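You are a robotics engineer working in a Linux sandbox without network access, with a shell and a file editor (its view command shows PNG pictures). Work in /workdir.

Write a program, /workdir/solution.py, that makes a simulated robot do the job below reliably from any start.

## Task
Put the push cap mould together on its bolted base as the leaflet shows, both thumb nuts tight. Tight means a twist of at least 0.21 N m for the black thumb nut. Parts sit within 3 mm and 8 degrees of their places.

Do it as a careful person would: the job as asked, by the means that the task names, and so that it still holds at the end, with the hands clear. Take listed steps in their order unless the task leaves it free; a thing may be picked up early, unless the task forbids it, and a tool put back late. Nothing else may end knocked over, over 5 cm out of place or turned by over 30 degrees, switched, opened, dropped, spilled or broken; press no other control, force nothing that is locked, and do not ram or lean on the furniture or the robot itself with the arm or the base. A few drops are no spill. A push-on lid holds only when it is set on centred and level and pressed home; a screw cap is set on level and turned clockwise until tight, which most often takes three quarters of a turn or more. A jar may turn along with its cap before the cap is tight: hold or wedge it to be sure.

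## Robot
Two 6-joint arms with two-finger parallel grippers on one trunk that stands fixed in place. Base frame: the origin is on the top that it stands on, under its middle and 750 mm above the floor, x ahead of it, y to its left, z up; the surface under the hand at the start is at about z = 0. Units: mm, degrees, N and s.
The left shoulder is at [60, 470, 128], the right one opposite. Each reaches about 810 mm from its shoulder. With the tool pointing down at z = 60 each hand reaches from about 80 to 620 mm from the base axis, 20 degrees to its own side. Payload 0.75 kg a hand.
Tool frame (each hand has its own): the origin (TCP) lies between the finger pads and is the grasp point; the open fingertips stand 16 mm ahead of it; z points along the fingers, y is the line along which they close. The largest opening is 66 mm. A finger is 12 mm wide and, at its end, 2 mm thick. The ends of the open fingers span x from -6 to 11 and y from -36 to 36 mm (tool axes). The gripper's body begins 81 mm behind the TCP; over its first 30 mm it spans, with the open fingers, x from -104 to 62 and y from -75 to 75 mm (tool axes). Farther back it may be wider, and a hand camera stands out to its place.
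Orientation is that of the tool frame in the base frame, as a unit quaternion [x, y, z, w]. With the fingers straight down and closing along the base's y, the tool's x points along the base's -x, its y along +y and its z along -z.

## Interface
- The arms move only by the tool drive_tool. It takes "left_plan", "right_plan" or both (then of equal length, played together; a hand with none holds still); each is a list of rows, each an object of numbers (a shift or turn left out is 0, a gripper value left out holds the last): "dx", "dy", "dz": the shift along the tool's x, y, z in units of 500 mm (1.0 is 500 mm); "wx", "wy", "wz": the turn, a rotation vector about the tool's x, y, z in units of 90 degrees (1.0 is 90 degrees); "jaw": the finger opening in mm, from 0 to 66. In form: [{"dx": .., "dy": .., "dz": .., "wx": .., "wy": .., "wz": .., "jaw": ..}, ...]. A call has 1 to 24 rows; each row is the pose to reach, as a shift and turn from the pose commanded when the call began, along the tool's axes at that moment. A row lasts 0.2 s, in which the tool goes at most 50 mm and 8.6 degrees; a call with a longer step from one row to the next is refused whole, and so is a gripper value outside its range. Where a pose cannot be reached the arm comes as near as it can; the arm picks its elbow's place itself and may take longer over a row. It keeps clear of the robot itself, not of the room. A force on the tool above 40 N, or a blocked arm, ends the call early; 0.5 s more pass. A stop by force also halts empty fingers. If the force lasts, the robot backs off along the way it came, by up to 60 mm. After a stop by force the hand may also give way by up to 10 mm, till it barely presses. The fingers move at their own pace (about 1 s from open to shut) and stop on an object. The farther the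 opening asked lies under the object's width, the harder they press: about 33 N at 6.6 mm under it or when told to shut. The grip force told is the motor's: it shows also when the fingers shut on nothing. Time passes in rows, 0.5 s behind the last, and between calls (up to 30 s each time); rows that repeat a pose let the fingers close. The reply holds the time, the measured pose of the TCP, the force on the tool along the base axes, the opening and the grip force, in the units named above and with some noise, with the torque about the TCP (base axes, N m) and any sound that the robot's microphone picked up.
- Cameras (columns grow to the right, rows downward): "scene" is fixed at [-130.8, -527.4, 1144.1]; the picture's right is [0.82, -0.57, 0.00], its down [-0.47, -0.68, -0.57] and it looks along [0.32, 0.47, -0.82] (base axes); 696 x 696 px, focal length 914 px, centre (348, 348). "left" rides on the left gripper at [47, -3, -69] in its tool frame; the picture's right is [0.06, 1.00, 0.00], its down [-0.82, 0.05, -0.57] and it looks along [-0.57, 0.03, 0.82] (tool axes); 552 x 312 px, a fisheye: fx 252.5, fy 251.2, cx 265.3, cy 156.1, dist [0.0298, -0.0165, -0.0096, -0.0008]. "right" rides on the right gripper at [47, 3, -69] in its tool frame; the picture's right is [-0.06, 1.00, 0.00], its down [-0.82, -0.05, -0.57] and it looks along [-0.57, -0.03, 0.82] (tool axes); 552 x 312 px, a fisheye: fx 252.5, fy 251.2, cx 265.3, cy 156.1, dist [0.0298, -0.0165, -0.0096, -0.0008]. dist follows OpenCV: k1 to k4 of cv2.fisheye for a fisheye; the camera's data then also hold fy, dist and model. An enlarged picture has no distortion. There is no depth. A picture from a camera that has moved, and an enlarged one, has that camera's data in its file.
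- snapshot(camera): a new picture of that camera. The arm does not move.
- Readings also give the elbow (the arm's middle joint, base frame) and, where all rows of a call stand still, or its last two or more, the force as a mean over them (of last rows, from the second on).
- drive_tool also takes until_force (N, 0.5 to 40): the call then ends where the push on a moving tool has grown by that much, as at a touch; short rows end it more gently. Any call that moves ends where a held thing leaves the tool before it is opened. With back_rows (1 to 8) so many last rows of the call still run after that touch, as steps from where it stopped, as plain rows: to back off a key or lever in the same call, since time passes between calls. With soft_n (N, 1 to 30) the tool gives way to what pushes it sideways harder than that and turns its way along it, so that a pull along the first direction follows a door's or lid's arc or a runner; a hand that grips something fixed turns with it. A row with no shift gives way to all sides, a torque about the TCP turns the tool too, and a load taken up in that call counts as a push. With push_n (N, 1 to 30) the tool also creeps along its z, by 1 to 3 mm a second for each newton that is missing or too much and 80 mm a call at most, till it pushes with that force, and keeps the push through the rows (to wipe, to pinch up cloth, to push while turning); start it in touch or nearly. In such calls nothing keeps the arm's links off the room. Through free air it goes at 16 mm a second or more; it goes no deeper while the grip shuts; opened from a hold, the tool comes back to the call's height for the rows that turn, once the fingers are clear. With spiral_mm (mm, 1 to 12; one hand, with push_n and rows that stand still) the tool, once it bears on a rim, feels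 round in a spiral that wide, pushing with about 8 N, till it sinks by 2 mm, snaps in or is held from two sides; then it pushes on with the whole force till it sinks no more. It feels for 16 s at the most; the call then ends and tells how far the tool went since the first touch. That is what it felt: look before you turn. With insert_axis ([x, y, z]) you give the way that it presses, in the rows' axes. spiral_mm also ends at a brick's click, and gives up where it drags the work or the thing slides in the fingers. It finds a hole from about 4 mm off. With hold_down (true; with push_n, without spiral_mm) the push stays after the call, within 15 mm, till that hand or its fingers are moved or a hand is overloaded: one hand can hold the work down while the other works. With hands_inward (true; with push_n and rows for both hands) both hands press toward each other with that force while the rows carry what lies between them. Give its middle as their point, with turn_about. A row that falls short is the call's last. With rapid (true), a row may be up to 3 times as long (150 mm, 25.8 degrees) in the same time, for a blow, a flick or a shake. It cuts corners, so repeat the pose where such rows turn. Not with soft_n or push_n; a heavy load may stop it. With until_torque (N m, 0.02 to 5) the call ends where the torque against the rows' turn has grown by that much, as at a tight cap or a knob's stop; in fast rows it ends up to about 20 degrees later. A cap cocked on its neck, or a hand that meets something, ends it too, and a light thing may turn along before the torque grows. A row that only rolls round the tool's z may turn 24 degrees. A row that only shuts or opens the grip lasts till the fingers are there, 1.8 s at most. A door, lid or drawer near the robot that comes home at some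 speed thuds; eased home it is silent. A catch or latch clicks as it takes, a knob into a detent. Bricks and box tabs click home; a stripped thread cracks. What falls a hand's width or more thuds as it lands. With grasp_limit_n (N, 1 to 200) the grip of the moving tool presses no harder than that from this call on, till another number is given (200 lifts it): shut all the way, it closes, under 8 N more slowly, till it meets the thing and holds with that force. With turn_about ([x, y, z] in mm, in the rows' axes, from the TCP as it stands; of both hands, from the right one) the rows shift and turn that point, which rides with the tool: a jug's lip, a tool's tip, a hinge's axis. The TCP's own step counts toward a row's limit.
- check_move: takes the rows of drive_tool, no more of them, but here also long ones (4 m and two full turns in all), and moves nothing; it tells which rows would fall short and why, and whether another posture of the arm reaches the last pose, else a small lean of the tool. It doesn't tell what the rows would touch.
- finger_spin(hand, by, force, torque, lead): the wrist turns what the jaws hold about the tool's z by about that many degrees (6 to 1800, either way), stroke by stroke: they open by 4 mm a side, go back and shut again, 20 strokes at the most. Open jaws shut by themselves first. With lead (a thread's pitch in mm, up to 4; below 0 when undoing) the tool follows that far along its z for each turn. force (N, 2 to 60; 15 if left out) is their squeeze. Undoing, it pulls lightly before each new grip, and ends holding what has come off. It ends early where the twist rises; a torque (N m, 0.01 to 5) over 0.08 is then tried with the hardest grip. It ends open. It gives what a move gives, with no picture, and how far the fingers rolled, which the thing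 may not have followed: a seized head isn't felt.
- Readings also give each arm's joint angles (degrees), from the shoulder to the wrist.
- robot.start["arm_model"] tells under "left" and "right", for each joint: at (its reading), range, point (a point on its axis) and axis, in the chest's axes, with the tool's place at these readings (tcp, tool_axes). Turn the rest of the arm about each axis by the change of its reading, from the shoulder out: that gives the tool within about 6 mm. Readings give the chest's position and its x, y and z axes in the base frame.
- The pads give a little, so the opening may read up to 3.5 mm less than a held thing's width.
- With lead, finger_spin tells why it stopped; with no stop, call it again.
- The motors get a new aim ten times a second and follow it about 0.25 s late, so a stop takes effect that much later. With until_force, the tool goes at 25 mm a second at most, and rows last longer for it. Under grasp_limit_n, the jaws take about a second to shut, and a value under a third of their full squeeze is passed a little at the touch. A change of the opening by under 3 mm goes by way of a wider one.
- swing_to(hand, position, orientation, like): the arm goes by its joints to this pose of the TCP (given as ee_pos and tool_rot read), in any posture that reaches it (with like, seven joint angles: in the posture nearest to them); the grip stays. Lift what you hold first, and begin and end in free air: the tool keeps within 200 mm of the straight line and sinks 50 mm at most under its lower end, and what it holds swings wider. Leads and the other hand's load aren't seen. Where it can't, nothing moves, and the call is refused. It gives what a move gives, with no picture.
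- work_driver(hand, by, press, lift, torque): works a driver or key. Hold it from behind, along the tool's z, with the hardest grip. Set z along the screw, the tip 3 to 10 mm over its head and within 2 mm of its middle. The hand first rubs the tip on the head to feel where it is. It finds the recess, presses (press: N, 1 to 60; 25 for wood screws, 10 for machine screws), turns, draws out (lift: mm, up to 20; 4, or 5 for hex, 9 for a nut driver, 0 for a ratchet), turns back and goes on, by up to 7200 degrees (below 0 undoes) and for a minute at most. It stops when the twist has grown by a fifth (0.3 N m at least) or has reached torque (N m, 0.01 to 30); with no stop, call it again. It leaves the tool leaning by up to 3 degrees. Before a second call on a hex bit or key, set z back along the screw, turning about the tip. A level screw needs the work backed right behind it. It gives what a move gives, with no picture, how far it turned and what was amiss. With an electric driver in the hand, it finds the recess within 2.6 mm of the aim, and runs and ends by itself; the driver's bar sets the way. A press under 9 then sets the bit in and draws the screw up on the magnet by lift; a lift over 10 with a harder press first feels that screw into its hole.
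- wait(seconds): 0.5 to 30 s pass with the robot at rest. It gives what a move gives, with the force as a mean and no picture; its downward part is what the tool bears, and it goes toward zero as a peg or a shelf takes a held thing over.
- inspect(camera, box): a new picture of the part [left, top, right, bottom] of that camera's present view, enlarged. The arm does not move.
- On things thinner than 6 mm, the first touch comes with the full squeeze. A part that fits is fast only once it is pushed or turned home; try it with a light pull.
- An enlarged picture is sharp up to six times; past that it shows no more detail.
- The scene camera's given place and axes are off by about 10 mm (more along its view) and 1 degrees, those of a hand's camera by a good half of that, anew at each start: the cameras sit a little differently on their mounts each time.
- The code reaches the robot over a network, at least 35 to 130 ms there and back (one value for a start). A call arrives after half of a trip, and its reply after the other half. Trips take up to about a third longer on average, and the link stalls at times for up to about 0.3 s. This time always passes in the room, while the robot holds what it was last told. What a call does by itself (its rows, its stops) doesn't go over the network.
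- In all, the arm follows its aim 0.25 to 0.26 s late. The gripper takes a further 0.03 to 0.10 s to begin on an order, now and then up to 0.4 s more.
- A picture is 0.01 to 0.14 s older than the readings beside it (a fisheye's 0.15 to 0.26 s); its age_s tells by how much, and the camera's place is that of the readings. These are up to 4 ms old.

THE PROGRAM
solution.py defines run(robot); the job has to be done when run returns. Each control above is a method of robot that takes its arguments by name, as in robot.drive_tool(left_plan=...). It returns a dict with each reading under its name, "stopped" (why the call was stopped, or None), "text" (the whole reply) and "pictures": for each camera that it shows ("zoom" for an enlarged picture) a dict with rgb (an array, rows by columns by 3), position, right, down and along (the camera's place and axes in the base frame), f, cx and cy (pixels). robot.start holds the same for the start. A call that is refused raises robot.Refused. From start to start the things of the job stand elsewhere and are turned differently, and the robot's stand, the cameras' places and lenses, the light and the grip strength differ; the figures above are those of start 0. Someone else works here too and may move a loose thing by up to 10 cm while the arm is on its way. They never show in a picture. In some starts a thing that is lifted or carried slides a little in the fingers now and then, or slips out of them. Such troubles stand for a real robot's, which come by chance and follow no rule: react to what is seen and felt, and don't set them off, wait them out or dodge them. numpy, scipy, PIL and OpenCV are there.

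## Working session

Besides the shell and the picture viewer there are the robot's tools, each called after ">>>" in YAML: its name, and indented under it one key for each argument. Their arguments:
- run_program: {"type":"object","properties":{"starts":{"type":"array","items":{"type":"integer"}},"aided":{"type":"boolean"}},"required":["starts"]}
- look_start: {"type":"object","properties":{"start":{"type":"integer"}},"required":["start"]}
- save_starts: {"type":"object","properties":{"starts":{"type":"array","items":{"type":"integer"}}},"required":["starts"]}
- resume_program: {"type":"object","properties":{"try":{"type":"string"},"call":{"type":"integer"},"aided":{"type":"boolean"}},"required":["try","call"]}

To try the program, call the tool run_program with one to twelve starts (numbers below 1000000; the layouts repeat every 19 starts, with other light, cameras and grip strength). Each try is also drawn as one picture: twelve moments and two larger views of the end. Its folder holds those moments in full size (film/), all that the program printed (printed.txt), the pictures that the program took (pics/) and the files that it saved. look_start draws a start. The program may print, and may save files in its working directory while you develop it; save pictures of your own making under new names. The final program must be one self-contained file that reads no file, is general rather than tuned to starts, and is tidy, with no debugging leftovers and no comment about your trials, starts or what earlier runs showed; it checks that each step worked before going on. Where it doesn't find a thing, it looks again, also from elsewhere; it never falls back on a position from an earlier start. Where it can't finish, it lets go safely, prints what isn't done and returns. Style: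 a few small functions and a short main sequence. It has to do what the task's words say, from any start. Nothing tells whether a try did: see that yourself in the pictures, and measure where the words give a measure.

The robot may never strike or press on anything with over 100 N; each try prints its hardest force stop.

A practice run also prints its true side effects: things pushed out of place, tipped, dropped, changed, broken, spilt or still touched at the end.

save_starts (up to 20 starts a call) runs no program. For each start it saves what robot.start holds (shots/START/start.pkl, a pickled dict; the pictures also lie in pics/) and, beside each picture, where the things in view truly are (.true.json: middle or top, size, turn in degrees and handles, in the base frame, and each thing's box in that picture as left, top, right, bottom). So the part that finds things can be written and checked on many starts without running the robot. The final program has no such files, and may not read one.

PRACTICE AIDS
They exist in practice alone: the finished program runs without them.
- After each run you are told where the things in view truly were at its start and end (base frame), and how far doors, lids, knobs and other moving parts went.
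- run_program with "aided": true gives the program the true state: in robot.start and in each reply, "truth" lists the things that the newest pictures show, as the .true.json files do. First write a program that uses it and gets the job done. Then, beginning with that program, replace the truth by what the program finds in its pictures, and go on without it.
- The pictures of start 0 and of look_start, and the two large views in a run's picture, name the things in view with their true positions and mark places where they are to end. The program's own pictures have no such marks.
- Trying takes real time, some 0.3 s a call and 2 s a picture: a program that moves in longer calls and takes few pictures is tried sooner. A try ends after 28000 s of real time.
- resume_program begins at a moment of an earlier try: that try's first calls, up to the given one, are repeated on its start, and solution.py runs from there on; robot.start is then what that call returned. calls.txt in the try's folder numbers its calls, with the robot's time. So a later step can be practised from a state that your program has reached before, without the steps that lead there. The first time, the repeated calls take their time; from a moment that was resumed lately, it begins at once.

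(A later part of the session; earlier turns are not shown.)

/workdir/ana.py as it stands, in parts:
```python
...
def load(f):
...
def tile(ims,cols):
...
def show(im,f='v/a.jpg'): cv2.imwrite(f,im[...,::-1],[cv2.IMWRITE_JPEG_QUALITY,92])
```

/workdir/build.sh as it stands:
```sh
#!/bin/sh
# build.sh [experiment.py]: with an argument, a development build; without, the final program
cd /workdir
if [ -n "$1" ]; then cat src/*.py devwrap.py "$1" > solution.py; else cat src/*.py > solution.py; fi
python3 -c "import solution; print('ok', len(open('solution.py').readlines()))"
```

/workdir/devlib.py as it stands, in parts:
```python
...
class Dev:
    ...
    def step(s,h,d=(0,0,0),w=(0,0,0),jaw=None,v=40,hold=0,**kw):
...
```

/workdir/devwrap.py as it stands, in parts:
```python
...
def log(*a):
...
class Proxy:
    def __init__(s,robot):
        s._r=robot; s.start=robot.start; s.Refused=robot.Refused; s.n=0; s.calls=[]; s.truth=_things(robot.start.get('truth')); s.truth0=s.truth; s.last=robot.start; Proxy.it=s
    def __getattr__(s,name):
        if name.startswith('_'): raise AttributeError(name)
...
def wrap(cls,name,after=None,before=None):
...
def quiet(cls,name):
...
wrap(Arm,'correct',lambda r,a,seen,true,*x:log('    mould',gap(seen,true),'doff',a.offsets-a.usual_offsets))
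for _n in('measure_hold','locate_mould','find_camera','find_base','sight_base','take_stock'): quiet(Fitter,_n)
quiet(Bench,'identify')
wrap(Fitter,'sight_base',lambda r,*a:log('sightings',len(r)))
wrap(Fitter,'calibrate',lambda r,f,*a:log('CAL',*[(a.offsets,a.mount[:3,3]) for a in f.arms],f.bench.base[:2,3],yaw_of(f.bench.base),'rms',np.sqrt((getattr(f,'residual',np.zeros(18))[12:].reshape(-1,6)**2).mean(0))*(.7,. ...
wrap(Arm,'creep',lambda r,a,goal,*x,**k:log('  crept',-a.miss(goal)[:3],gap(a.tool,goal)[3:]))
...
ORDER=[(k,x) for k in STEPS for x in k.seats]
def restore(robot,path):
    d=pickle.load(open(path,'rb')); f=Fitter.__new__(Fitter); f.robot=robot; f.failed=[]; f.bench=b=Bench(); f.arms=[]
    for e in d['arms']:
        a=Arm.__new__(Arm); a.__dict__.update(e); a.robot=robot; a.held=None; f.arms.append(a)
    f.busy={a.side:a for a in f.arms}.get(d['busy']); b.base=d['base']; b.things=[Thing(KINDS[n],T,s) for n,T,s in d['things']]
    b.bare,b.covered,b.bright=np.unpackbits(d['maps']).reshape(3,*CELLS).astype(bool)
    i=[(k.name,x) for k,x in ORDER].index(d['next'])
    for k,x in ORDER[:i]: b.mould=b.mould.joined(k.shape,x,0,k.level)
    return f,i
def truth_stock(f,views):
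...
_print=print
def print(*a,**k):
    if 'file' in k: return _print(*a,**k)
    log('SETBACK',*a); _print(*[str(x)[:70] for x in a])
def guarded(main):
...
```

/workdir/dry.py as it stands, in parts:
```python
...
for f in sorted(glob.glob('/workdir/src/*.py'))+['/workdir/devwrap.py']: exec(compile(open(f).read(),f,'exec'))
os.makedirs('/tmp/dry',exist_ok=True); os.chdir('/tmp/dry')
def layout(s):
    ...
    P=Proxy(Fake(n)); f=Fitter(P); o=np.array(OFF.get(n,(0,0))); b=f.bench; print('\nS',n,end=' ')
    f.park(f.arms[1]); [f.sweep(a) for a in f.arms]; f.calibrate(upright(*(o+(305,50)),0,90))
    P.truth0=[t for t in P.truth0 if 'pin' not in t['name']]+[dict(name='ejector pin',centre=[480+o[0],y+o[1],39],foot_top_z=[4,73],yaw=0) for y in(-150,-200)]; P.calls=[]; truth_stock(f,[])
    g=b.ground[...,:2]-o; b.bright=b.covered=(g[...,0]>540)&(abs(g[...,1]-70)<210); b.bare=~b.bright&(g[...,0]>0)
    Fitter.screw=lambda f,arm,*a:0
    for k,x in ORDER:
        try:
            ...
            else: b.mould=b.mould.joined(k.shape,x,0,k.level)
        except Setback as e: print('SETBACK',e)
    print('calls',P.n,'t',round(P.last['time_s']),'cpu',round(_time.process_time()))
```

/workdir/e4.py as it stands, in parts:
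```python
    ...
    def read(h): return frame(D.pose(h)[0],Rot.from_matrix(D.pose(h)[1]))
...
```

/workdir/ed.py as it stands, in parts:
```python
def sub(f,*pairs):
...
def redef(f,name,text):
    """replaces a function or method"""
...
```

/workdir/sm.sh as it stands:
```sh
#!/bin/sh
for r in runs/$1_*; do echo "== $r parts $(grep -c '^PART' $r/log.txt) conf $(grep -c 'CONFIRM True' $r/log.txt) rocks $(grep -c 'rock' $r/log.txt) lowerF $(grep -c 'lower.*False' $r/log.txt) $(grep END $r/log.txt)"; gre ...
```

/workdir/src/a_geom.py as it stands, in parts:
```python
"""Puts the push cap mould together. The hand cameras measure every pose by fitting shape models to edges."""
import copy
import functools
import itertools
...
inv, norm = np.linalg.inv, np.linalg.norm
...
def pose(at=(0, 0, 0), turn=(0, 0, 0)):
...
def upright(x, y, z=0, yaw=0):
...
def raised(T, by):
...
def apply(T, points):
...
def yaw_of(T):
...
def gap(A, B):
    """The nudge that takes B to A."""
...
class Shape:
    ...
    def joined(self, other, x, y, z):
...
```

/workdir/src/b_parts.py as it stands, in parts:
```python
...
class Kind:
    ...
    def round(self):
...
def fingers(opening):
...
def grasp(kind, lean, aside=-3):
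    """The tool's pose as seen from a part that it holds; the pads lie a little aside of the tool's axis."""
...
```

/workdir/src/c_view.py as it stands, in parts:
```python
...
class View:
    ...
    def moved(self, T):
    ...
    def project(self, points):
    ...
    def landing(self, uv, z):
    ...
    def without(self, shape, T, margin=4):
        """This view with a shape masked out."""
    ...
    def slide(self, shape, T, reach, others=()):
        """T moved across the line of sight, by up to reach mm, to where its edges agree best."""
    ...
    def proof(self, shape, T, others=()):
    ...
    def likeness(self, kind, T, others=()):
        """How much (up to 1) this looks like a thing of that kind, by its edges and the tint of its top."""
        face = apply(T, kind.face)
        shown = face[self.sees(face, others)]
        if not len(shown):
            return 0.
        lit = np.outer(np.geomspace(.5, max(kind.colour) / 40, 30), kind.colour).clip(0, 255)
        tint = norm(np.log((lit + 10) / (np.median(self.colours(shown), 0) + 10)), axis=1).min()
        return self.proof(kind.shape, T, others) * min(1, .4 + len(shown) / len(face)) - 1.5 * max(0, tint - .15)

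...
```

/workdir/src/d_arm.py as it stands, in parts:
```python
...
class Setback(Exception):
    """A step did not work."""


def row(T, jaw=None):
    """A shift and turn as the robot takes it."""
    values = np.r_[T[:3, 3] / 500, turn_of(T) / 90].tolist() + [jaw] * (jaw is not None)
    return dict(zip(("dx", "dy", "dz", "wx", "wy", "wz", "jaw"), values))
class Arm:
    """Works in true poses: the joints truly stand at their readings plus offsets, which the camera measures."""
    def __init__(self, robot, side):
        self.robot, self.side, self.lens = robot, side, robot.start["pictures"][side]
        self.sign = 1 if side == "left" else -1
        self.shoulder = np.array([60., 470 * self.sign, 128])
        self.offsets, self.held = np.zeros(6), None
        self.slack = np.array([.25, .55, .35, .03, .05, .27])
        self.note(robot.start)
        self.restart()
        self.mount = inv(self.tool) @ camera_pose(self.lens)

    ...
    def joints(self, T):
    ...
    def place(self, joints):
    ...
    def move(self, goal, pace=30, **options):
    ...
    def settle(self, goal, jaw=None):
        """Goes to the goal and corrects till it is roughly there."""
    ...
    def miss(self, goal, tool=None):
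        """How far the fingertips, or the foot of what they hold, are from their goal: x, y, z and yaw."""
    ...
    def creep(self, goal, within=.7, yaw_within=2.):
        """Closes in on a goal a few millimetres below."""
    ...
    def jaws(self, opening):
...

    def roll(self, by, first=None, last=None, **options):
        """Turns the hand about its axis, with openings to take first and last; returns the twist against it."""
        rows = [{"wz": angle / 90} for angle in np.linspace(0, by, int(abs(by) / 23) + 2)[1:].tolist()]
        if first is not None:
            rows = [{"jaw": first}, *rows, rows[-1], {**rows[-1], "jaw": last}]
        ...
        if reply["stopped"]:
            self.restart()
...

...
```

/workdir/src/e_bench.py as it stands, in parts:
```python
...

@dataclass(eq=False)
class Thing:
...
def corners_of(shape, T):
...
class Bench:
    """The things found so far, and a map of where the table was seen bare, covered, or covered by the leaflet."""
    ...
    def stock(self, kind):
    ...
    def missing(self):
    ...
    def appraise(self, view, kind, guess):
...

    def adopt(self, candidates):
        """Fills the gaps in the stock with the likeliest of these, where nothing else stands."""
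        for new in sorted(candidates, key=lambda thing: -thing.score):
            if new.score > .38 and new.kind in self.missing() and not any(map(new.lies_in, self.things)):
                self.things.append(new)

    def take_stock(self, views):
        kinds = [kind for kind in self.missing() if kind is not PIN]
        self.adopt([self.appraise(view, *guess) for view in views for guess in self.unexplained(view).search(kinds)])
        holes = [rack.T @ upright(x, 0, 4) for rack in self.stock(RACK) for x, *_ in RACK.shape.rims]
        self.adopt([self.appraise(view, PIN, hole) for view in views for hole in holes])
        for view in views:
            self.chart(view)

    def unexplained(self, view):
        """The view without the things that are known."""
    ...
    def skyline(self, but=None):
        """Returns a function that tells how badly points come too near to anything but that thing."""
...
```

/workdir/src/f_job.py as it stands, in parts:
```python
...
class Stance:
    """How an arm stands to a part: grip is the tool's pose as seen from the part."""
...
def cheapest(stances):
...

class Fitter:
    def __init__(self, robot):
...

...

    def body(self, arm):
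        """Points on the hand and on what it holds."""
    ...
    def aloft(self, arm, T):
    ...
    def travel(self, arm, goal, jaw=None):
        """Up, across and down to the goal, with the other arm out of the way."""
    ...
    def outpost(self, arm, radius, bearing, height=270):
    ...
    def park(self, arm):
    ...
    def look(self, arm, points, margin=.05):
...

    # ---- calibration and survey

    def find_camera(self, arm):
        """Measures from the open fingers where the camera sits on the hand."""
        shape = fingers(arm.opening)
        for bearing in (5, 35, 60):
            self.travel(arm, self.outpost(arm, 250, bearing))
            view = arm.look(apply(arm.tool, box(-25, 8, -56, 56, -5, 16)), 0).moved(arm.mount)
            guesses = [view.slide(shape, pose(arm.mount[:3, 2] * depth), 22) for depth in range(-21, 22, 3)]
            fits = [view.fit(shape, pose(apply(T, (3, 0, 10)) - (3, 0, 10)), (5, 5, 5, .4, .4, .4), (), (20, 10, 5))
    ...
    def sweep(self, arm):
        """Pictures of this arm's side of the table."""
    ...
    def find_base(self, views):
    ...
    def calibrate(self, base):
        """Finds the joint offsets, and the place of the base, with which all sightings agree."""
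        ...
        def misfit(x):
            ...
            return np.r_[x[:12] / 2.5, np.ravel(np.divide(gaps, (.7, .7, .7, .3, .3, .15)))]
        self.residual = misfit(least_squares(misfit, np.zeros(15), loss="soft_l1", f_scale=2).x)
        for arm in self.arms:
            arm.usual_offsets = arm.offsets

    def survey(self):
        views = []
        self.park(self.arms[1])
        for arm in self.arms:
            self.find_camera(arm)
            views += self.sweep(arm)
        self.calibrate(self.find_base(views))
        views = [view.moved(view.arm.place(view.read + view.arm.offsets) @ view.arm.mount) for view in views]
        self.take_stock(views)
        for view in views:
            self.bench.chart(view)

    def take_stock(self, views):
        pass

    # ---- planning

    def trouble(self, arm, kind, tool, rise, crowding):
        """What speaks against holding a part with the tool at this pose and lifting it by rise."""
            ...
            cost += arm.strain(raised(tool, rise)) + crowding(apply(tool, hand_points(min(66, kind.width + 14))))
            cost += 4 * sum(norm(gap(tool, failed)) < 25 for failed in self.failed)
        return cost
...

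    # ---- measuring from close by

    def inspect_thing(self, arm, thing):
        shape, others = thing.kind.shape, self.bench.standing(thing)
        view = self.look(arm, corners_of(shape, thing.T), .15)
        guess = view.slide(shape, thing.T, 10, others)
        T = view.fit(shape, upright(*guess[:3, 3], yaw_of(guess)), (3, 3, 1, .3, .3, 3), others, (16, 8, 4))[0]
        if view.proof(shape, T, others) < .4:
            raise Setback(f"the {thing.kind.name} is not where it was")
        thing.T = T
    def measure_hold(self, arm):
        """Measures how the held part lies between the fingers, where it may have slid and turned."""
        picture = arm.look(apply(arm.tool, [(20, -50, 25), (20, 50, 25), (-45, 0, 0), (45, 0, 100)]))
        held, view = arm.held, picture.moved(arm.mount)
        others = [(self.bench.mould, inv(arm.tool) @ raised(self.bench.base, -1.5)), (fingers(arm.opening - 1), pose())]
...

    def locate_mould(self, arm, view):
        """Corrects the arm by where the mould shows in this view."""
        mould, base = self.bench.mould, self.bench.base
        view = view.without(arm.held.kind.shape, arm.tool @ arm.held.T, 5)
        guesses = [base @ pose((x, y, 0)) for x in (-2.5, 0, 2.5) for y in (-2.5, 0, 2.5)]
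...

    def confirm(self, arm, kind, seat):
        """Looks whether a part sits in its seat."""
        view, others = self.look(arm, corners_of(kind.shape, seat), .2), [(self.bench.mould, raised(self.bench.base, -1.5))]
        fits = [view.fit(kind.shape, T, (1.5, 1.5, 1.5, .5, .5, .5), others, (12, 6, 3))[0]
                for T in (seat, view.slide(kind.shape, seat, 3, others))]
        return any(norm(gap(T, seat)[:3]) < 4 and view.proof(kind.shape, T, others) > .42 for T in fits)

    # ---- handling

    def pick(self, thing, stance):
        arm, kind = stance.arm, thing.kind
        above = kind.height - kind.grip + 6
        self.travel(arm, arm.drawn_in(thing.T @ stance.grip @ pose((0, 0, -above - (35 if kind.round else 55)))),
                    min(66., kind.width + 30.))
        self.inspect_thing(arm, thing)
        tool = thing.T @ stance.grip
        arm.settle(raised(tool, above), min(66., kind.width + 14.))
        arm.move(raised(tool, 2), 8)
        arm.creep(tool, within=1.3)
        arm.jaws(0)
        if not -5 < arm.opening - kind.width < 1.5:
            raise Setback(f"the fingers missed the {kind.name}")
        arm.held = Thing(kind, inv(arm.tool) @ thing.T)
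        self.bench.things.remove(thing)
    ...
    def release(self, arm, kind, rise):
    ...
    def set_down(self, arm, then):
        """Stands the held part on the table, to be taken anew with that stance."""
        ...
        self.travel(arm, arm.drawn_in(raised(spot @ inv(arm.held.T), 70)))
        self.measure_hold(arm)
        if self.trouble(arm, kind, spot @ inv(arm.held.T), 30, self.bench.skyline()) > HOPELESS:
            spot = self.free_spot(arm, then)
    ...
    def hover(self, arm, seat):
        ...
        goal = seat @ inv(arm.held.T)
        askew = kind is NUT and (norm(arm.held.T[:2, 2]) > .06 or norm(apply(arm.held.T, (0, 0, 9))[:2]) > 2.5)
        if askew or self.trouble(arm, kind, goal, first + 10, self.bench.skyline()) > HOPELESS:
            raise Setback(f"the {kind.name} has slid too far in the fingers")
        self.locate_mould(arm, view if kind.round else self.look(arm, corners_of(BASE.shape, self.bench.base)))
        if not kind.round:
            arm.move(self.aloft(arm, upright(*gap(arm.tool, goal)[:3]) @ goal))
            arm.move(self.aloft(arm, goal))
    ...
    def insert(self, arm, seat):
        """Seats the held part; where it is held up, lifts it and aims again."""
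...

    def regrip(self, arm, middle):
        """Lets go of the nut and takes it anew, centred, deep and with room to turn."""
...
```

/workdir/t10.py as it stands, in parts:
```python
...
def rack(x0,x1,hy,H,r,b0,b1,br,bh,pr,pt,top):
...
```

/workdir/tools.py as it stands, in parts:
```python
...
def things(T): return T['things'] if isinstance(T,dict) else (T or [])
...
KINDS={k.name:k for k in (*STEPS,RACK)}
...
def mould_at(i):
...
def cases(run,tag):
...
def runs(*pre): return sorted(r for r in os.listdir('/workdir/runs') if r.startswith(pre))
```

```bash
cd /workdir && python3 - <<'E'
from ed import *
sub('a_geom.py','import copy\n','import contextlib\nimport copy\n')
sub('d_arm.py','''    """A step did not work."""
''','''    """A step did not work."""


class Defeat(Exception):
    """The job cannot be finished."""
''','self.offsets, self.held = np.zeros(6), None','self.offsets, self.usual_offsets, self.held = np.zeros(6), np.zeros(6), None')
sub('e_bench.py','def adopt(self, candidates):','def adopt(self, candidates, least):','new.score > .38 and','new.score > least and',
'''        self.adopt([self.appraise(view, *guess) for view in views for guess in self.unexplained(view).search(kinds)])
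        holes = [rack.T @ upright(x, 0, 4) for rack in self.stock(RACK) for x, *_ in RACK.shape.rims]
        self.adopt([self.appraise(view, PIN, hole) for view in views for hole in holes])
''','''        guesses = [(view, *guess) for view in views for guess in self.unexplained(view).search(kinds)]
        self.adopt(itertools.starmap(self.appraise, guesses), .4)
        holes = [rack.T @ upright(x, 0, 4) for rack in self.stock(RACK) for x, *_ in RACK.shape.rims]
        self.adopt([self.appraise(view, PIN, hole) for view in views for hole in holes], .22)
''')
s=open('src/f_job.py').read()
head='''# ---------------------------------------------------------------- getting about and finding things

CLEAR = 138.  # what travels at this height passes over the posts
VIEWPOINTS = ((140, -15), (280, 0), (420, 8), (420, 33), (420, 58), (420, 85),
              (280, 120), (280, 85), (140, 100), (140, 42), (280, 42))  # radius and bearing from a shoulder


class Scout:
    def __init__(self, robot):
        self.robot, self.bench = robot, Bench()
        self.arms = [Arm(robot, side) for side in ("left", "right")]
        self.busy, self.rounds = None, itertools.cycle(((0, 270), (14, 220), (-12, 245)))

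'''
a=s.index('    def body('); b=s.index('    # ---- planning'); c=s.index('    # ---- measuring from close by'); d=s.index('    # ---- handling')
scout=head+s[a:b].replace('    # ---- calibration and survey\n\n','')+'\n'
plan='''# ---------------------------------------------------------------- choosing how to hold things

HOPELESS = 12.  # a stance that costs more than this would hit something


'''+s[s.index('@dataclass'):s.index('class Fitter')]+'''class Planner(Scout):
    def __init__(self, robot):
        super().__init__(robot)
        self.mishaps = []

'''+s[b:c].replace('    # ---- planning\n\n','')+'\n'
fit='''# ---------------------------------------------------------------- putting parts in place

class Fitter(Planner):
'''+s[c:].replace('    # ---- measuring from close by\n\n','').replace('    # ---- handling\n\n','')
import os; os.remove('src/f_job.py')
open('src/f_scout.py','w').write(scout); open('src/g_plan.py','w').write(plan); open('src/h_fit.py','w').write(fit)

redef('f_scout.py','take_stock','''
    def search(self, near, count):
        """Looks for what is missing from so many fresh viewpoints, the nearest to that pose first."""
        turn, height = next(self.rounds)
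        posts = [(arm, self.outpost(arm, r, bearing + turn, height)) for arm in self.arms for r, bearing in VIEWPOINTS]
        for arm, tool in sorted(posts, key=lambda post: norm(gap(post[1] @ upright(-50, 0), near)[:2]))[:count]:
            if self.bench.missing():
                self.bench.take_stock([self.glance(arm, tool)])
''')
redef('f_scout.py','sweep','''
    def glance(self, arm, tool):
        """A wide picture of the table from this pose."""
        self.travel(arm, tool, 66.)
        return self.look(arm, apply(arm.tool, [(47, -180, 270), (47, 180, 270), (-200, 0, 270)]), 0)
''')
redef('f_scout.py','survey','''
    def survey(self):
        """Measures the cameras and the arms, and finds the base and the parts."""
        views, (turn, height) = [], next(self.rounds)
        self.park(self.arms[1])
        for arm in self.arms:
            self.find_camera(arm)
            views += [self.glance(arm, self.outpost(arm, r, bearing + turn, height)) for r, bearing in VIEWPOINTS]
        self.calibrate(self.find_base(views))
        self.bench.take_stock([v.moved(v.arm.place(v.read + v.arm.offsets) @ v.arm.mount) for v in views])
        self.search(self.bench.base, 2 * len(VIEWPOINTS))
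        return True
''')
sub('f_scout.py','''        self.residual = misfit(least_squares(misfit, np.zeros(15), loss="soft_l1", f_scale=2).x)
''','''        if misfit(least_squares(misfit, np.zeros(15), loss="soft_l1", f_scale=2).x).std() > 1.7:
            raise Setback("the sightings of the base disagree")
''','''        shape = fingers(arm.opening)
        for bearing in (5, 35, 60):
            self.travel(arm, self.outpost(arm, 250, bearing))
''','''        for bearing in (5, 35, 60):
            self.travel(arm, self.outpost(arm, 250, bearing), 66.)
            shape = fingers(66)
''')
sub('g_plan.py','cost += 4 * sum(norm(gap(tool, failed)) < 25 for failed in self.failed)','cost += sum(norm(gap(tool, mishap) / (25, 25, 70, 10, 10, 25)) < 1 for mishap in self.mishaps)')

sub('h_fit.py','''        guess = view.slide(shape, thing.T, 10, others)
        T = view.fit(shape, upright(*guess[:3, 3], yaw_of(guess)), (3, 3, 1, .3, .3, 3), others, (16, 8, 4))[0]
        if view.proof(shape, T, others) < .4:
            raise''','''        foot = view.landing(view.project(view.slide(shape, thing.T, 16, others)[:3, 3]), thing.T[2, 3])
        T = view.fit(shape, upright(*foot, yaw_of(thing.T)), (3, 3, 1, .3, .3, 3), others, (16, 8, 4))[0]
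        if view.likeness(thing.kind, T, others) < .38:
            self.bench.things.remove(thing)
            self.bench.mistakes.append(thing)
            raise''',
'''        picture = arm.look(apply(arm.tool, [(20, -50, 25), (20, 50, 25), (-45, 0, 0), (45, 0, 100)]))
''','''        picture = arm.look(apply(arm.tool, AHEAD))
''','''class Fitter(Planner):''','''AHEAD = (20, -50, 25), (20, 50, 25), (-45, 0, 0), (45, 0, 100)  # the fingertips and what lies below them
TIGHT = .21  # N m


class Fitter(Planner):''',
'''    def locate_mould(self, arm, view):
        """Corrects the arm by where the mould shows in this view."""''','''    def locate_mould(self, arm, view, part, T):
        """Corrects the arm by where the mould shows in this view, past a part at T."""''',
'view.without(arm.held.kind.shape, arm.tool @ arm.held.T, 5)','view.without(part.shape, T, 5)',
'''        askew = kind is NUT and (norm(arm.held.T[:2, 2]) > .06 or norm(apply(arm.held.T, (0, 0, 9))[:2]) > 2.5)
        if askew or self.trouble(''','''        if self.trouble(''',
'''        self.locate_mould(arm, view if kind.round else self.look(arm, corners_of(BASE.shape, self.bench.base)))
        if not kind.round:
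''','''        view = view if kind.round else self.look(arm, corners_of(BASE.shape, self.bench.base))
        self.locate_mould(arm, view, kind, arm.tool @ arm.held.T)
        if not kind.round:
''','''        self.measure_hold(arm)
        if self.trouble(arm, kind, spot''','''        with contextlib.suppress(Setback):
            self.measure_hold(arm)
        if self.trouble(arm, kind, spot''')
redef('h_fit.py','confirm','''
    def confirm(self, arm, kind, seat):
        """Looks whether a part sits in its seat."""
        view = self.look(arm, corners_of(kind.shape, seat), .2)
        others = [(self.bench.mould, raised(self.bench.base, -1.5))]
        fits = [view.fit(kind.shape, T, (1.5, 1.5, 1.5, .5, .5, .5), others, (12, 6, 3))[0]
                for T in (seat, view.slide(kind.shape, seat, 3, others))]
        return any(all(abs(gap(raised(T, 2), seat)[:3]) < (3.5, 3.5, 5)) and view.likeness(kind, T, others) > .45
                   for T in fits)

    def visit(self, kind, seat, grips):
        """Brings an empty hand over a seat and corrects it by sight; returns the arm and its pose for a grip."""
        crowding = self.bench.skyline()
        stance = cheapest(self.stance(arm, kind, seat, grip, 45, crowding) for arm in self.arms for grip in grips)
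        arm, tool = stance.arm, seat @ stance.grip
        self.travel(arm, raised(tool, 45), min(66., kind.width + 30.))
        self.locate_mould(arm, self.look(arm, apply(arm.tool, AHEAD)), kind, seat)
        return arm, tool

    def seated(self, kind, seat):
        """Looks from two sides whether a part that has left the hand is in its seat."""
        return any(self.confirm(self.visit(kind, seat, [grasp(kind, lean)])[0], kind, seat) for lean in (0, -14))
''')
s=open('src/h_fit.py').read()
s=s[:s.index('    def regrip')]+'''    def deliver(self, kind, seat):
        """Takes a part to its seat, or one stage toward it; True once it is seen to sit there."""
        last = self.mishaps[-1] if self.mishaps else self.bench.base
        if kind in self.bench.missing():
            if self.mishaps and norm(gap(last, seat)[:2]) < 40 and self.seated(kind, seat):
                return True
            for count in (4, 4, 2 * len(VIEWPOINTS), 2 * len(VIEWPOINTS)):
                self.search(last, count)
        if kind in self.bench.missing():
            raise Defeat(f"a {kind.name} was not found")
        outward = gap(seat, self.bench.base)[:2]
        thing = max(self.bench.stock(kind), key=lambda t: (t.score > 1, t.T[:2, 3] @ outward))
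        take, then = self.plan(thing, seat)
        self.pick(thing, take)
        if then:
            self.set_down(take.arm, then)
            return False
        self.insert(take.arm, seat)
        self.release(take.arm, kind, 45)
        if not self.confirm(take.arm, kind, seat):
            raise Setback(f"the {kind.name} does not sit in its place")
        return True

    def grip_nut(self, arm, middle, roll):
        """Takes the nut on its post afresh: centred, deep, and with the wrist at this roll."""
        tool = middle @ upright(0, 0, 0, roll - arm.joints(middle)[5])
        if arm.miss(tool)[2] > -15:
            arm.jaws(48)
            arm.move(raised(arm.tool, 24), 15)
        arm.settle(raised(tool, 22), 42.)
        arm.move(raised(tool, 2), 8)
        arm.creep(tool, within=1.3)
        arm.jaws(0)
        if not arm.grips(NUT):
            raise Setback("the fingers missed the thumb nut")

    def run_down(self, arm, middle):
        """Spins the nut down, stroke by stroke, till it resists; returns the wrist's own friction."""
        drags = [.16]
        self.grip_nut(arm, raised(middle, 3), 0)
        for _ in range(14):
            arm.roll(-140 - arm.read[5], 38, 0)
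            drag = arm.roll(280, until_torque=.12)
            if drag > .3:
                break
            drags.append(drag)
            if norm(gap(middle, arm.tool)[:3] / (3.5, 3.5, 7)) > 1:
                self.grip_nut(arm, raised(middle, 2), 0)
        return np.median(drags)

    def tighten(self, arm, friction):
        """Turns on by degrees, till the nut is well tight or the fingers roll off it; returns the twist reached."""
        start, twists = arm.tool, [0, 0]
        while len(twists) < 20 and min(twists[-2:]) < 1.7 * TIGHT and norm(gap(arm.tool, start)[:2]) < 2.5:
            twists.append(np.nan_to_num(arm.roll(3), posinf=0) - friction)
        return max(map(min, itertools.pairwise(twists)))

    def screw(self, seat):
        """Turns a nut that rests on its thread till it is tight, with a margin as wide as the grip allows."""
        (arm, middle), twists = self.visit(NUT, seat, [grasp(NUT, 0, 0)]), [0]
        for roll in range(-20, 30, 7):
            if max(twists) < TIGHT / 2:
                friction = self.run_down(arm, middle)
            self.grip_nut(arm, middle, roll)
            twists.append(self.tighten(arm, friction))
            if max(twists) > TIGHT * max(1.1, 1.8 - .15 * len(twists)):
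                self.release(arm, NUT, 45)
                return self.confirm(arm, NUT, seat)
        raise Setback("the thumb nut does not get tight")

    def recover(self):
        """Frees the hand after a setback; what it still holds goes back on the table."""
        arm = self.busy
        self.mishaps.append(arm.tool)
        if not (arm.held and arm.grips(arm.held.kind)):
            arm.held = None
            arm.jaws(min(66, arm.opening + 16))
        arm.move(self.aloft(arm, arm.tool), 10)
        arm.offsets = arm.usual_offsets
        if arm.held:
            self.set_down(arm, Stance(0, arm, grasp(arm.held.kind, -12)))

    def persist(self, step, *args):
        """Repeats a step till it has worked."""
        setback = None
        for _ in range(12):
            try:
                if setback and self.busy:
                    self.recover()
                setback = None
                for arm in self.arms:
                    arm.offsets = arm.usual_offsets
                if step(*args):
                    return
            except (Setback, self.robot.Refused) as error:
                setback = error
        raise Defeat(setback or "a step did not work however often it was tried")

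    def fit_part(self, kind, x):
        seat, self.mishaps = self.bench.base @ upright(x, 0, kind.level), []
        self.persist(self.deliver, kind, raised(seat, kind.thread))
        if kind.thread:
            self.persist(self.screw, seat)
        self.bench.mould = self.bench.mould.joined(kind.shape, x, 0, kind.level)
        self.bench.wanted[kind] -= 1

    def withdraw(self):
        """Puts down what is still held and takes the hands clear."""
        if self.busy and self.busy.tool[2, 3] < 160 or any(arm.held for arm in self.arms):
            self.recover()
        if self.busy:
            self.park(self.busy)
        return True


def run(robot):
    fitter, to_do = Fitter(robot), [(kind, x) for kind in STEPS for x in kind.seats]
    try:
        fitter.persist(fitter.survey)
        while to_do:
            fitter.fit_part(*to_do[0])
            del to_do[0]
        print("The mould is put together and both thumb nuts are tight.")
    except Defeat as reason:
        print(f"Stopped: {reason}. Not fitted: {', '.join(kind.name for kind, _ in to_do)}.")
    try:
        fitter.persist(fitter.withdraw)
    except Defeat as reason:
        print(f"A hand is not clear: {reason}.")
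'''
open('src/h_fit.py','w').write(s)
sub('h_fit.py','if not -5 < arm.opening - kind.width < 1.5:','if not arm.grips(kind):')
sub('d_arm.py','''    def roll(self''','''    def grips(self, kind):
        return -5 < self.opening - kind.width < 1.5

    def roll(self''')
# dev wrapper
s=open('devwrap.py').read()
s=s.replace("'find_base','sight_base','take_stock')","'find_base','sight_base')").replace("quiet(Bench,'identify')","quiet(Bench,'take_stock')\nwrap(Bench,'take_stock',lambda r,b,v:log('STOCK',len(v),[k.name for k in b.missing()],*['%s %s %.2f;'%(t.kind.name[-9:],t.T[:2,3].round(),t.score) for t in b.things[-(20 if len(v)>1 else 1):]]))")
s=s.replace(",'rms',np.sqrt((getattr(f,'residual',np.zeros(18))[12:].reshape(-1,6)**2).mean(0))*(.7,.7,.7,.3,.3,.15)))","))")
s=s.replace("f.failed=[];","f.mishaps=[]; f.rounds=itertools.cycle(((0,270),(14,220),(-12,245)));").replace("b.mould=b.mould.joined(k.shape,x,0,k.level)\n","b.mould=b.mould.joined(k.shape,x,0,k.level); b.wanted[k]-=1\n")
s=s.replace("            else:\n                s.last=r","            elif name!='check_move':\n                s.last=r").replace("log('SETBACK',*a); _print(*[str(x)[:70] for x in a])","log('PRINT',*a); _print(*[str(x)[:110] for x in a])")
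s+='''def _setback(s,*a): Exception.__init__(s,*a); log('SETBACK #%d part %d'%(Proxy.it.n,_IDX[0]+1),*a)
Setback.__init__=_setback
wrap(Fitter,'tighten',lambda r,f,a,fr:log('  TWIST %.2f friction %.2f'%(r,fr)))
wrap(View,'likeness',lambda r,*a:_QUIET[0] or log('    like %.2f'%r))
'''
open('devwrap.py','w').write(s)
open('x1.py','w').write('run=guarded(run)\n')
open('sm.sh','w').write('''#!/bin/sh
for r in runs/$1_*; do echo "== $r parts $(grep -c '^PART' $r/log.txt) conf $(grep -c 'CONFIRM True' $r/log.txt) rocks $(grep -c 'rock' $r/log.txt) lowerF $(grep -c 'lower.*False' $r/log.txt) twist $(grep TWIST $r/log.txt | awk '{printf $2" "}') $(grep END $r/log.txt)"; grep -E "SETBACK|Error" $r/log.txt | sed 's/; the comm.*//' | cut -c1-130 | head -${2:-3}; done
''')
E
./build.sh x1.py; awk 'length>120' src/*.py; python3 -m pyflakes solution.py 2>/dev/null | head; cat > t24.py <<'E'
from tools import *
R={}
for r in runs('018','022','023'):
    for c in cases(r,'close'):
        k,v=c['kind'],c['view']; o=[(mould_at(c['idx']),c['base'])]+([(RACK.shape,upright(*c['T'][:2,3],0,90))] if k is PIN and c['T'][2,3]>2 else [])
        R.setdefault(k.name,[]).append((v.proof(k.shape,c['T'],o),v.likeness(k,c['T'],o)))
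    for c in cases(r,'confirm'):
        k,v,seat=c['kind'],c['view'],c['T']; o=[(mould_at(c['idx']),raised(c['base'],-1.5))]
        T=v.fit(k.shape,seat,(1.5,1.5,1.5,.5,.5,.5),o,(12,6,3))[0]; R.setdefault('c '+k.name,[]).append((v.proof(k.shape,T,o),v.likeness(k,T,o)))
for n,x in sorted(R.items()): print(n,len(x),np.percentile(x,[0,50],axis=0).T.ravel())
E
python3 t24.py
```

```text
ok 1393
                T = max([T] + [view.fit(shape, start, (2, .7, 3, .5, 3, .5), others, (16, 8, 4))[0] for start in starts],
black ejector plate 41 [0.62 0.82 0.62 0.82]
black thumb nut 3 [0.8  0.82 0.73 0.8 ]
blue retainer plate 10 [0.69 0.76 0.69 0.76]
brass guide bush 13 [0.66 0.79 0.62 0.76]
c black ejector plate 11 [0.71 0.8  0.71 0.8 ]
c black thumb nut 1 [0.78 0.78 0.78 0.78]
c blue retainer plate 8 [0.79 0.85 0.79 0.85]
c brass guide bush 9 [0.77 0.82 0.28 0.79]
c copper core 11 [ 0.8   0.86 -0.42  0.86]
c ejector pin 19 [0.64 0.72 0.52 0.72]
c gold cavity plate 5 [0.71 0.8  0.71 0.8 ]
c grey spacer 13 [0.67 0.75 0.47 0.71]
c red buffer 14 [0.86 0.91 0.74 0.89]
c silver core plate 6 [0.69 0.73 0.69 0.73]
c steel sprue bush 3 [0.71 0.71 0.13 0.71]
copper core 18 [ 0.79  0.86 -0.96  0.85]
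ejector pin 21 [0.5  0.66 0.5  0.66]
gold cavity plate 5 [0.73 0.81 0.73 0.81]
grey spacer 17 [0.69 0.81 0.69 0.81]
red buffer 23 [0.89 0.93 0.63 0.92]
silver core plate 6 [0.71 0.75 0.71 0.75]
steel sprue bush 3 [0.41 0.54 0.41 0.54]
```

```bash
cd /workdir && python3 - <<'E'
from ed import *
sub('h_fit.py','view.likeness(thing.kind, T, others) < .38','view.proof(shape, T, others) < .4','view.likeness(kind, T, others) > .45','view.proof(kind.shape, T, others) > .5',
'''                T = max([T] + [view.fit(shape, start, (2, .7, 3, .5, 3, .5), others, (16, 8, 4))[0] for start in starts],
                        key=merit)
''','''                fits = [view.fit(shape, start, (2, .7, 3, .5, 3, .5), others, (16, 8, 4))[0] for start in starts]
                T = max(T, *fits, key=merit)
''')
sub('c_view.py','np.geomspace(.5, max','np.geomspace(.45, max')
E
cat > t25.py <<'E'
from tools import *
import sys
ims=[]
for r in sys.argv[1:]:
    b=Bench(); b.base,T,b.bare,b.covered,b.bright=pickle.load(open(f'/tmp/bench_{r}.pkl','rb')); b.things=[Thing(KINDS[n],x) for n,x in T]
    cr=b.skyline(); cl=dict(zip(cr.__code__.co_freevars,[c.cell_contents for c in cr.__closure__])); h=cl['layers'][0][0]
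    im=np.dstack([cl['unknown']*255,b.bare*110,(h>0)*(100+h/2).clip(0,255)]).astype('u1'); ims.append(im[::-1,::-1][:,40:-40])
show(tile(ims,3))
E
python3 t25.py 022_start9 023_start16 023_start18 017_start11 023_start1 017_start4
```

```text
(no output)
```

View /workdir/v/a.jpg

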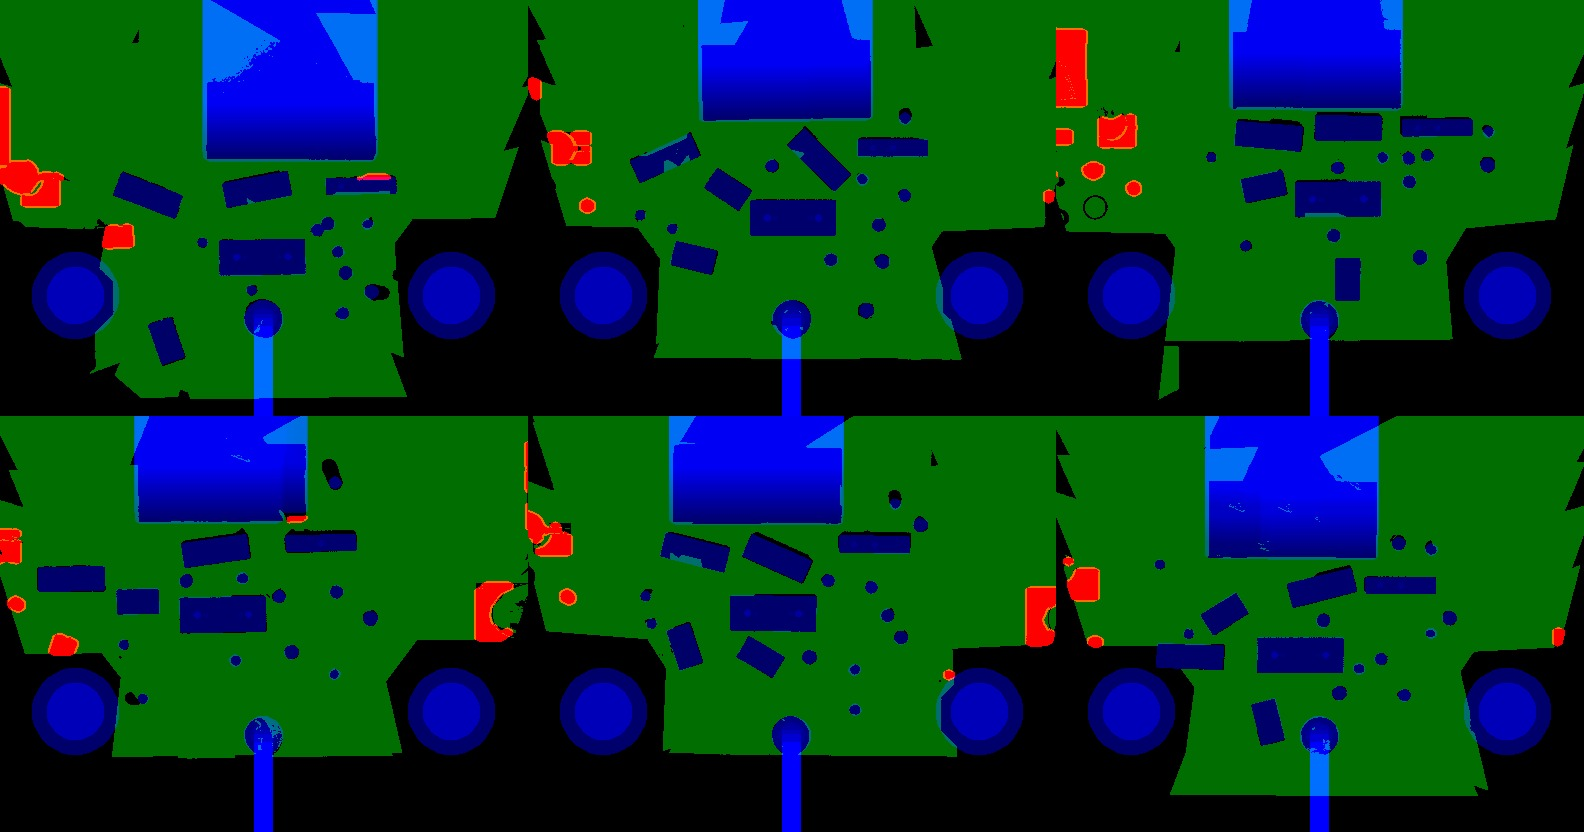

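```bash
cd /workdir && python3 - <<'E'
from ed import *
sub('/workdir/dry.py',"[f.sweep(a) for a in f.arms]","[f.glance(a,f.outpost(a,r,q+t,h)) for a in f.arms for r,q in VIEWPOINTS for t,h in [next(f.rounds)]]",
"    Fitter.screw=lambda f,arm,*a:0\n","    Fitter.tighten=lambda *a:.4; b.wanted={k:len(b.stock(k)) for k in b.wanted}\n","except Setback as e: print('SETBACK',e)","except Defeat as e: print('DEFEAT',e)\n    f.persist(f.withdraw)","os.makedirs('/tmp/dry'","print=_print\nos.makedirs('/tmp/dry'")
E
python3 dry.py 9 11 | cut -c1-400; grep -c SETBACK /tmp/dry/log.txt
cat > x2.py <<'E'
@guarded
def run(robot):
    f=Fitter(robot); f.persist(f.survey)
    for k,x in ORDER[:1]: f.fit_part(k,x)
    f.persist(f.withdraw)
E
./build.sh x2.py
```

```text
S 9 pla l6 0.2 ; pin r-12 0.2 ; pin r-12 0.2 ; pla l6 0.1 ; buf r6 0.6 ; buf l6 0.1 ; spa r0 0.0 ; spa r-12 0.2 ; pla l0 0.3 ; cor r0 0.0 ; cor r0 0.0 ; pla l0 0.0 ; bus r0 0.0 ; bus r-12 0.2 ; bus r0 0.0 ; nut r0 0.0 ; 
0
ok 1397Traceback (most recent call last):
  File "/workdir/dry.py", line 46, in <module>
    if any(t.kind is k for t in b.things): f.fit_part(k,x)
                                           ~~~~~~~~~~^^^^^
  File "/workdir/devwrap.py", line 36, in g
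    r=f(*a,**k)
  File "/workdir/src/h_fit.py", line 273, in fit_part
    self.persist(self.screw, seat)
    ~~~~~~~~~~~~^^^^^^^^^^^^^^^^^^
  File "/workdir/src/h_fit.py", line 263, in persist
    if step(*args):
       ~~~~^^^^^^^
  File "/workdir/src/h_fit.py", line 233, in screw
    friction = self.run_down(arm, middle)
  File "/workdir/src/h_fit.py", line 212, in run_down
    arm.roll(-140 - arm.read[5], 38, 0)
    ~~~~~~~~^^^^^^^^^^^^^^^^^^^^^^^^^^^
  File "/workdir/devwrap.py", line 36, in g
    r=f(*a,**k)
  File "/workdir/src/d_arm.py", line 199, in roll
    reply = self.note(self.robot.drive_tool(**{self.side + "_plan": rows}, **options))
                      ~~~~~~~~~~~~~~~~~~~~~^^^^^^^^^^^^^^^^^^^^^^^^^^^^^^^^^^^^^^^^^^
  File "/workdir/devwrap.py", line 17, in call
    r=getattr(s._r,name)(**kw)
  File "/workdir/dry.py", line 21, in drive_tool
    x=np.array([row[k] for k in("dx","dy","dz","wx","wy","wz")]); T=A@pose(x[:3]*500,x[3:]*90); g=gap(T,a.aim)
                ~~~^^^
KeyError: 'dx'
```

>>> run_program:
  starts: [15,12,28]
  aided: true

```text
start 15: the program ran to its end; ended at 184 s after 98 calls; force stops 0; side effects: none; picture: runs/026_start15/film.png
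truly, at the start (base frame, mm): black ejector plate middle [149.0, 156.0, 6.0], turned -86.0 degrees; blue retainer plate middle [450.0, 186.0, 5.0], turned 17.0 degrees; silver core plate middle [321.0, 395.0, 8.0], turned -87.0 degrees; gold cavity plate middle [467.0, -8.0, 10.0], turned -83.0 degrees; ejector pin middle [480.0, -150.0, 39.0], turned -90.0 degrees; red buffer middle [362.0, 257.0, 11.0], turned -173.0 degrees; grey spacer middle [235.0, -248.0, 22.0], turned -26.0 degrees; copper core middle [225.0, -59.0, 11.0], turned 27.0 degrees; brass guide bush middle [337.0, -193.0, 13.0], turned -93.0 degrees; ejector pin middle [480.0, -200.0, 39.0], turned -90.0 degrees; red buffer middle [397.0, 319.0, 11.0], turned 3.0 degrees; grey spacer middle [131.0, -60.0, 22.0], turned 134.0 degrees; copper core middle [382.0, -1.0, 11.0], turned -6.0 degrees; brass guide bush middle [368.0, -248.0, 13.0], turned -138.0 degrees; steel sprue bush middle [118.0, -155.0, 16.0], turned 64.0 degrees; black thumb nut middle [398.0, -63.0, 8.0], turned 98.0 degrees
truly, at the end (base frame, mm): black ejector plate middle [305.0, 50.0, 22.0], turned -90.0 degrees; blue retainer plate middle [450.0, 186.0, 5.0], turned 17.0 degrees; silver core plate middle [321.0, 395.0, 8.0], turned -87.0 degrees; gold cavity plate middle [467.0, -8.0, 10.0], turned -83.0 degrees; ejector pin middle [480.0, -150.0, 39.0], turned -90.0 degrees; red buffer middle [362.0, 257.0, 11.0], turned -173.0 degrees; grey spacer middle [235.0, -248.0, 22.0], turned -26.0 degrees; copper core middle [225.0, -59.0, 11.0], turned 27.0 degrees; brass guide bush middle [337.0, -193.0, 13.0], turned -93.0 degrees; ejector pin middle [480.0, -200.0, 39.0], turned -90.0 degrees; red buffer middle [397.0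, 319.0, 11.0], turned 3.0 degrees; grey spacer middle [131.0, -60.0, 22.0], turned 134.0 degrees; copper core middle [382.0, -1.0, 11.0], turned -6.0 degrees; brass guide bush middle [368.0, -248.0, 13.0], turned -138.0 degrees; steel sprue bush middle [118.0, -155.0, 16.0], turned 64.0 degrees; black thumb nut middle [398.0, -63.0, 8.0], turned 98.0 degrees

start 12: the program ran to its end; ended at 184 s after 394 calls; force stops 0; side effects: mo ejector is still touched; picture: runs/026_start12/film.png
truly, at the start (base frame, mm): black ejector plate middle [108.0, 324.0, 6.0], turned -115.0 degrees; blue retainer plate middle [396.0, 240.0, 5.0], turned -160.0 degrees; silver core plate middle [458.0, 421.0, 8.0], turned -149.0 degrees; gold cavity plate middle [456.0, 13.0, 10.0], turned -86.0 degrees; ejector pin middle [480.0, -150.0, 39.0], turned -90.0 degrees; red buffer middle [419.0, 123.0, 11.0], turned 15.0 degrees; grey spacer middle [430.0, -276.0, 22.0], turned 165.0 degrees; copper core middle [272.0, -292.0, 11.0], turned 99.0 degrees; brass guide bush middle [523.0, -340.0, 13.0], turned -21.0 degrees; ejector pin middle [480.0, -200.0, 39.0], turned -90.0 degrees; red buffer middle [390.0, 319.0, 11.0], turned -69.0 degrees; grey spacer middle [338.0, -149.0, 22.0], turned -103.0 degrees; copper core middle [252.0, -195.0, 11.0], turned 159.0 degrees; brass guide bush middle [151.0, -55.0, 13.0], turned 17.0 degrees; steel sprue bush middle [390.0, -377.0, 16.0], turned -120.0 degrees; black thumb nut middle [310.0, -226.0, 8.0], turned -153.0 degrees
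truly, at the end (base frame, mm): black ejector plate middle [181.0, 81.0, 172.0], turned -73.0 degrees; blue retainer plate middle [396.0, 240.0, 5.0], turned -160.0 degrees; silver core plate middle [458.0, 421.0, 8.0], turned -149.0 degrees; gold cavity plate middle [456.0, 13.0, 10.0], turned -86.0 degrees; ejector pin middle [480.0, -150.0, 39.0], turned -90.0 degrees; red buffer middle [419.0, 123.0, 11.0], turned 15.0 degrees; grey spacer middle [430.0, -276.0, 22.0], turned 165.0 degrees; copper core middle [272.0, -292.0, 11.0], turned 99.0 degrees; brass guide bush middle [523.0, -340.0, 13.0], turned -21.0 degrees; ejector pin middle [480.0, -200.0, 39.0], turned -90.0 degrees; red buffer middle [390.0, 319.0, 11.0], turned -69.0 degrees; grey spacer middle [338.0, -149.0, 22.0], turned -103.0 degrees; copper core middle [252.0, -195.0, 11.0], turned 159.0 degrees; brass guide bush middle [151.0, -55.0, 13.0], turned 17.0 degrees; steel sprue bush middle [390.0, -377.0, 16.0], turned -120.0 degrees; black thumb nut middle [310.0, -226.0, 8.0], turned -153.0 degrees
ERR Defeat(Setback('there is no room to set the black ejector plate down'))

start 28: the program ran to its end; ended at 213 s after 159 calls; force stops 0; side effects: none; picture: runs/026_start28/film.png
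truly, at the start (base frame, mm): black ejector plate middle [208.0, 360.0, 6.0], turned 92.0 degrees; blue retainer plate middle [-56.0, 242.0, 5.0], turned 18.0 degrees; silver core plate middle [311.0, 283.0, 8.0], turned -111.0 degrees; gold cavity plate middle [324.0, 11.0, 10.0], turned 101.0 degrees; ejector pin middle [330.0, -200.0, 39.0], turned -90.0 degrees; red buffer middle [73.0, 27.0, 11.0], turned -96.0 degrees; grey spacer middle [13.0, -200.0, 22.0], turned -10.0 degrees; copper core middle [104.0, -334.0, 11.0], turned 58.0 degrees; brass guide bush middle [227.0, -381.0, 13.0], turned 47.0 degrees; ejector pin middle [330.0, -250.0, 39.0], turned -90.0 degrees; red buffer middle [191.0, 147.0, 11.0], turned 132.0 degrees; grey spacer middle [221.0, -141.0, 22.0], turned -164.0 degrees; copper core middle [63.0, -272.0, 11.0], turned 83.0 degrees; brass guide bush middle [164.0, -189.0, 13.0], turned -176.0 degrees; steel sprue bush middle [231.0, -264.0, 16.0], turned -58.0 degrees; black thumb nut middle [170.0, -347.0, 8.0], turned -12.0 degrees
truly, at the end (base frame, mm): black ejector plate middle [109.0, 375.0, 6.0], turned 95.0 degrees; blue retainer plate middle [-56.0, 242.0, 5.0], turned 18.0 degrees; silver core plate middle [311.0, 283.0, 8.0], turned -111.0 degrees; gold cavity plate middle [324.0, 11.0, 10.0], turned 101.0 degrees; ejector pin middle [330.0, -200.0, 39.0], turned -90.0 degrees; red buffer middle [73.0, 27.0, 11.0], turned -96.0 degrees; grey spacer middle [13.0, -200.0, 22.0], turned -10.0 degrees; copper core middle [104.0, -334.0, 11.0], turned 58.0 degrees; brass guide bush middle [227.0, -381.0, 13.0], turned 47.0 degrees; ejector pin middle [330.0, -250.0, 39.0], turned -90.0 degrees; red buffer middle [191.0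, 147.0, 11.0], turned 132.0 degrees; grey spacer middle [221.0, -141.0, 22.0], turned -164.0 degrees; copper core middle [63.0, -272.0, 11.0], turned 83.0 degrees; brass guide bush middle [164.0, -189.0, 13.0], turned -176.0 degrees; steel sprue bush middle [231.0, -264.0, 16.0], turned -58.0 degrees; black thumb nut middle [170.0, -347.0, 8.0], turned -12.0 degrees
ERR Defeat(Setback('the left arm fell short'))
```

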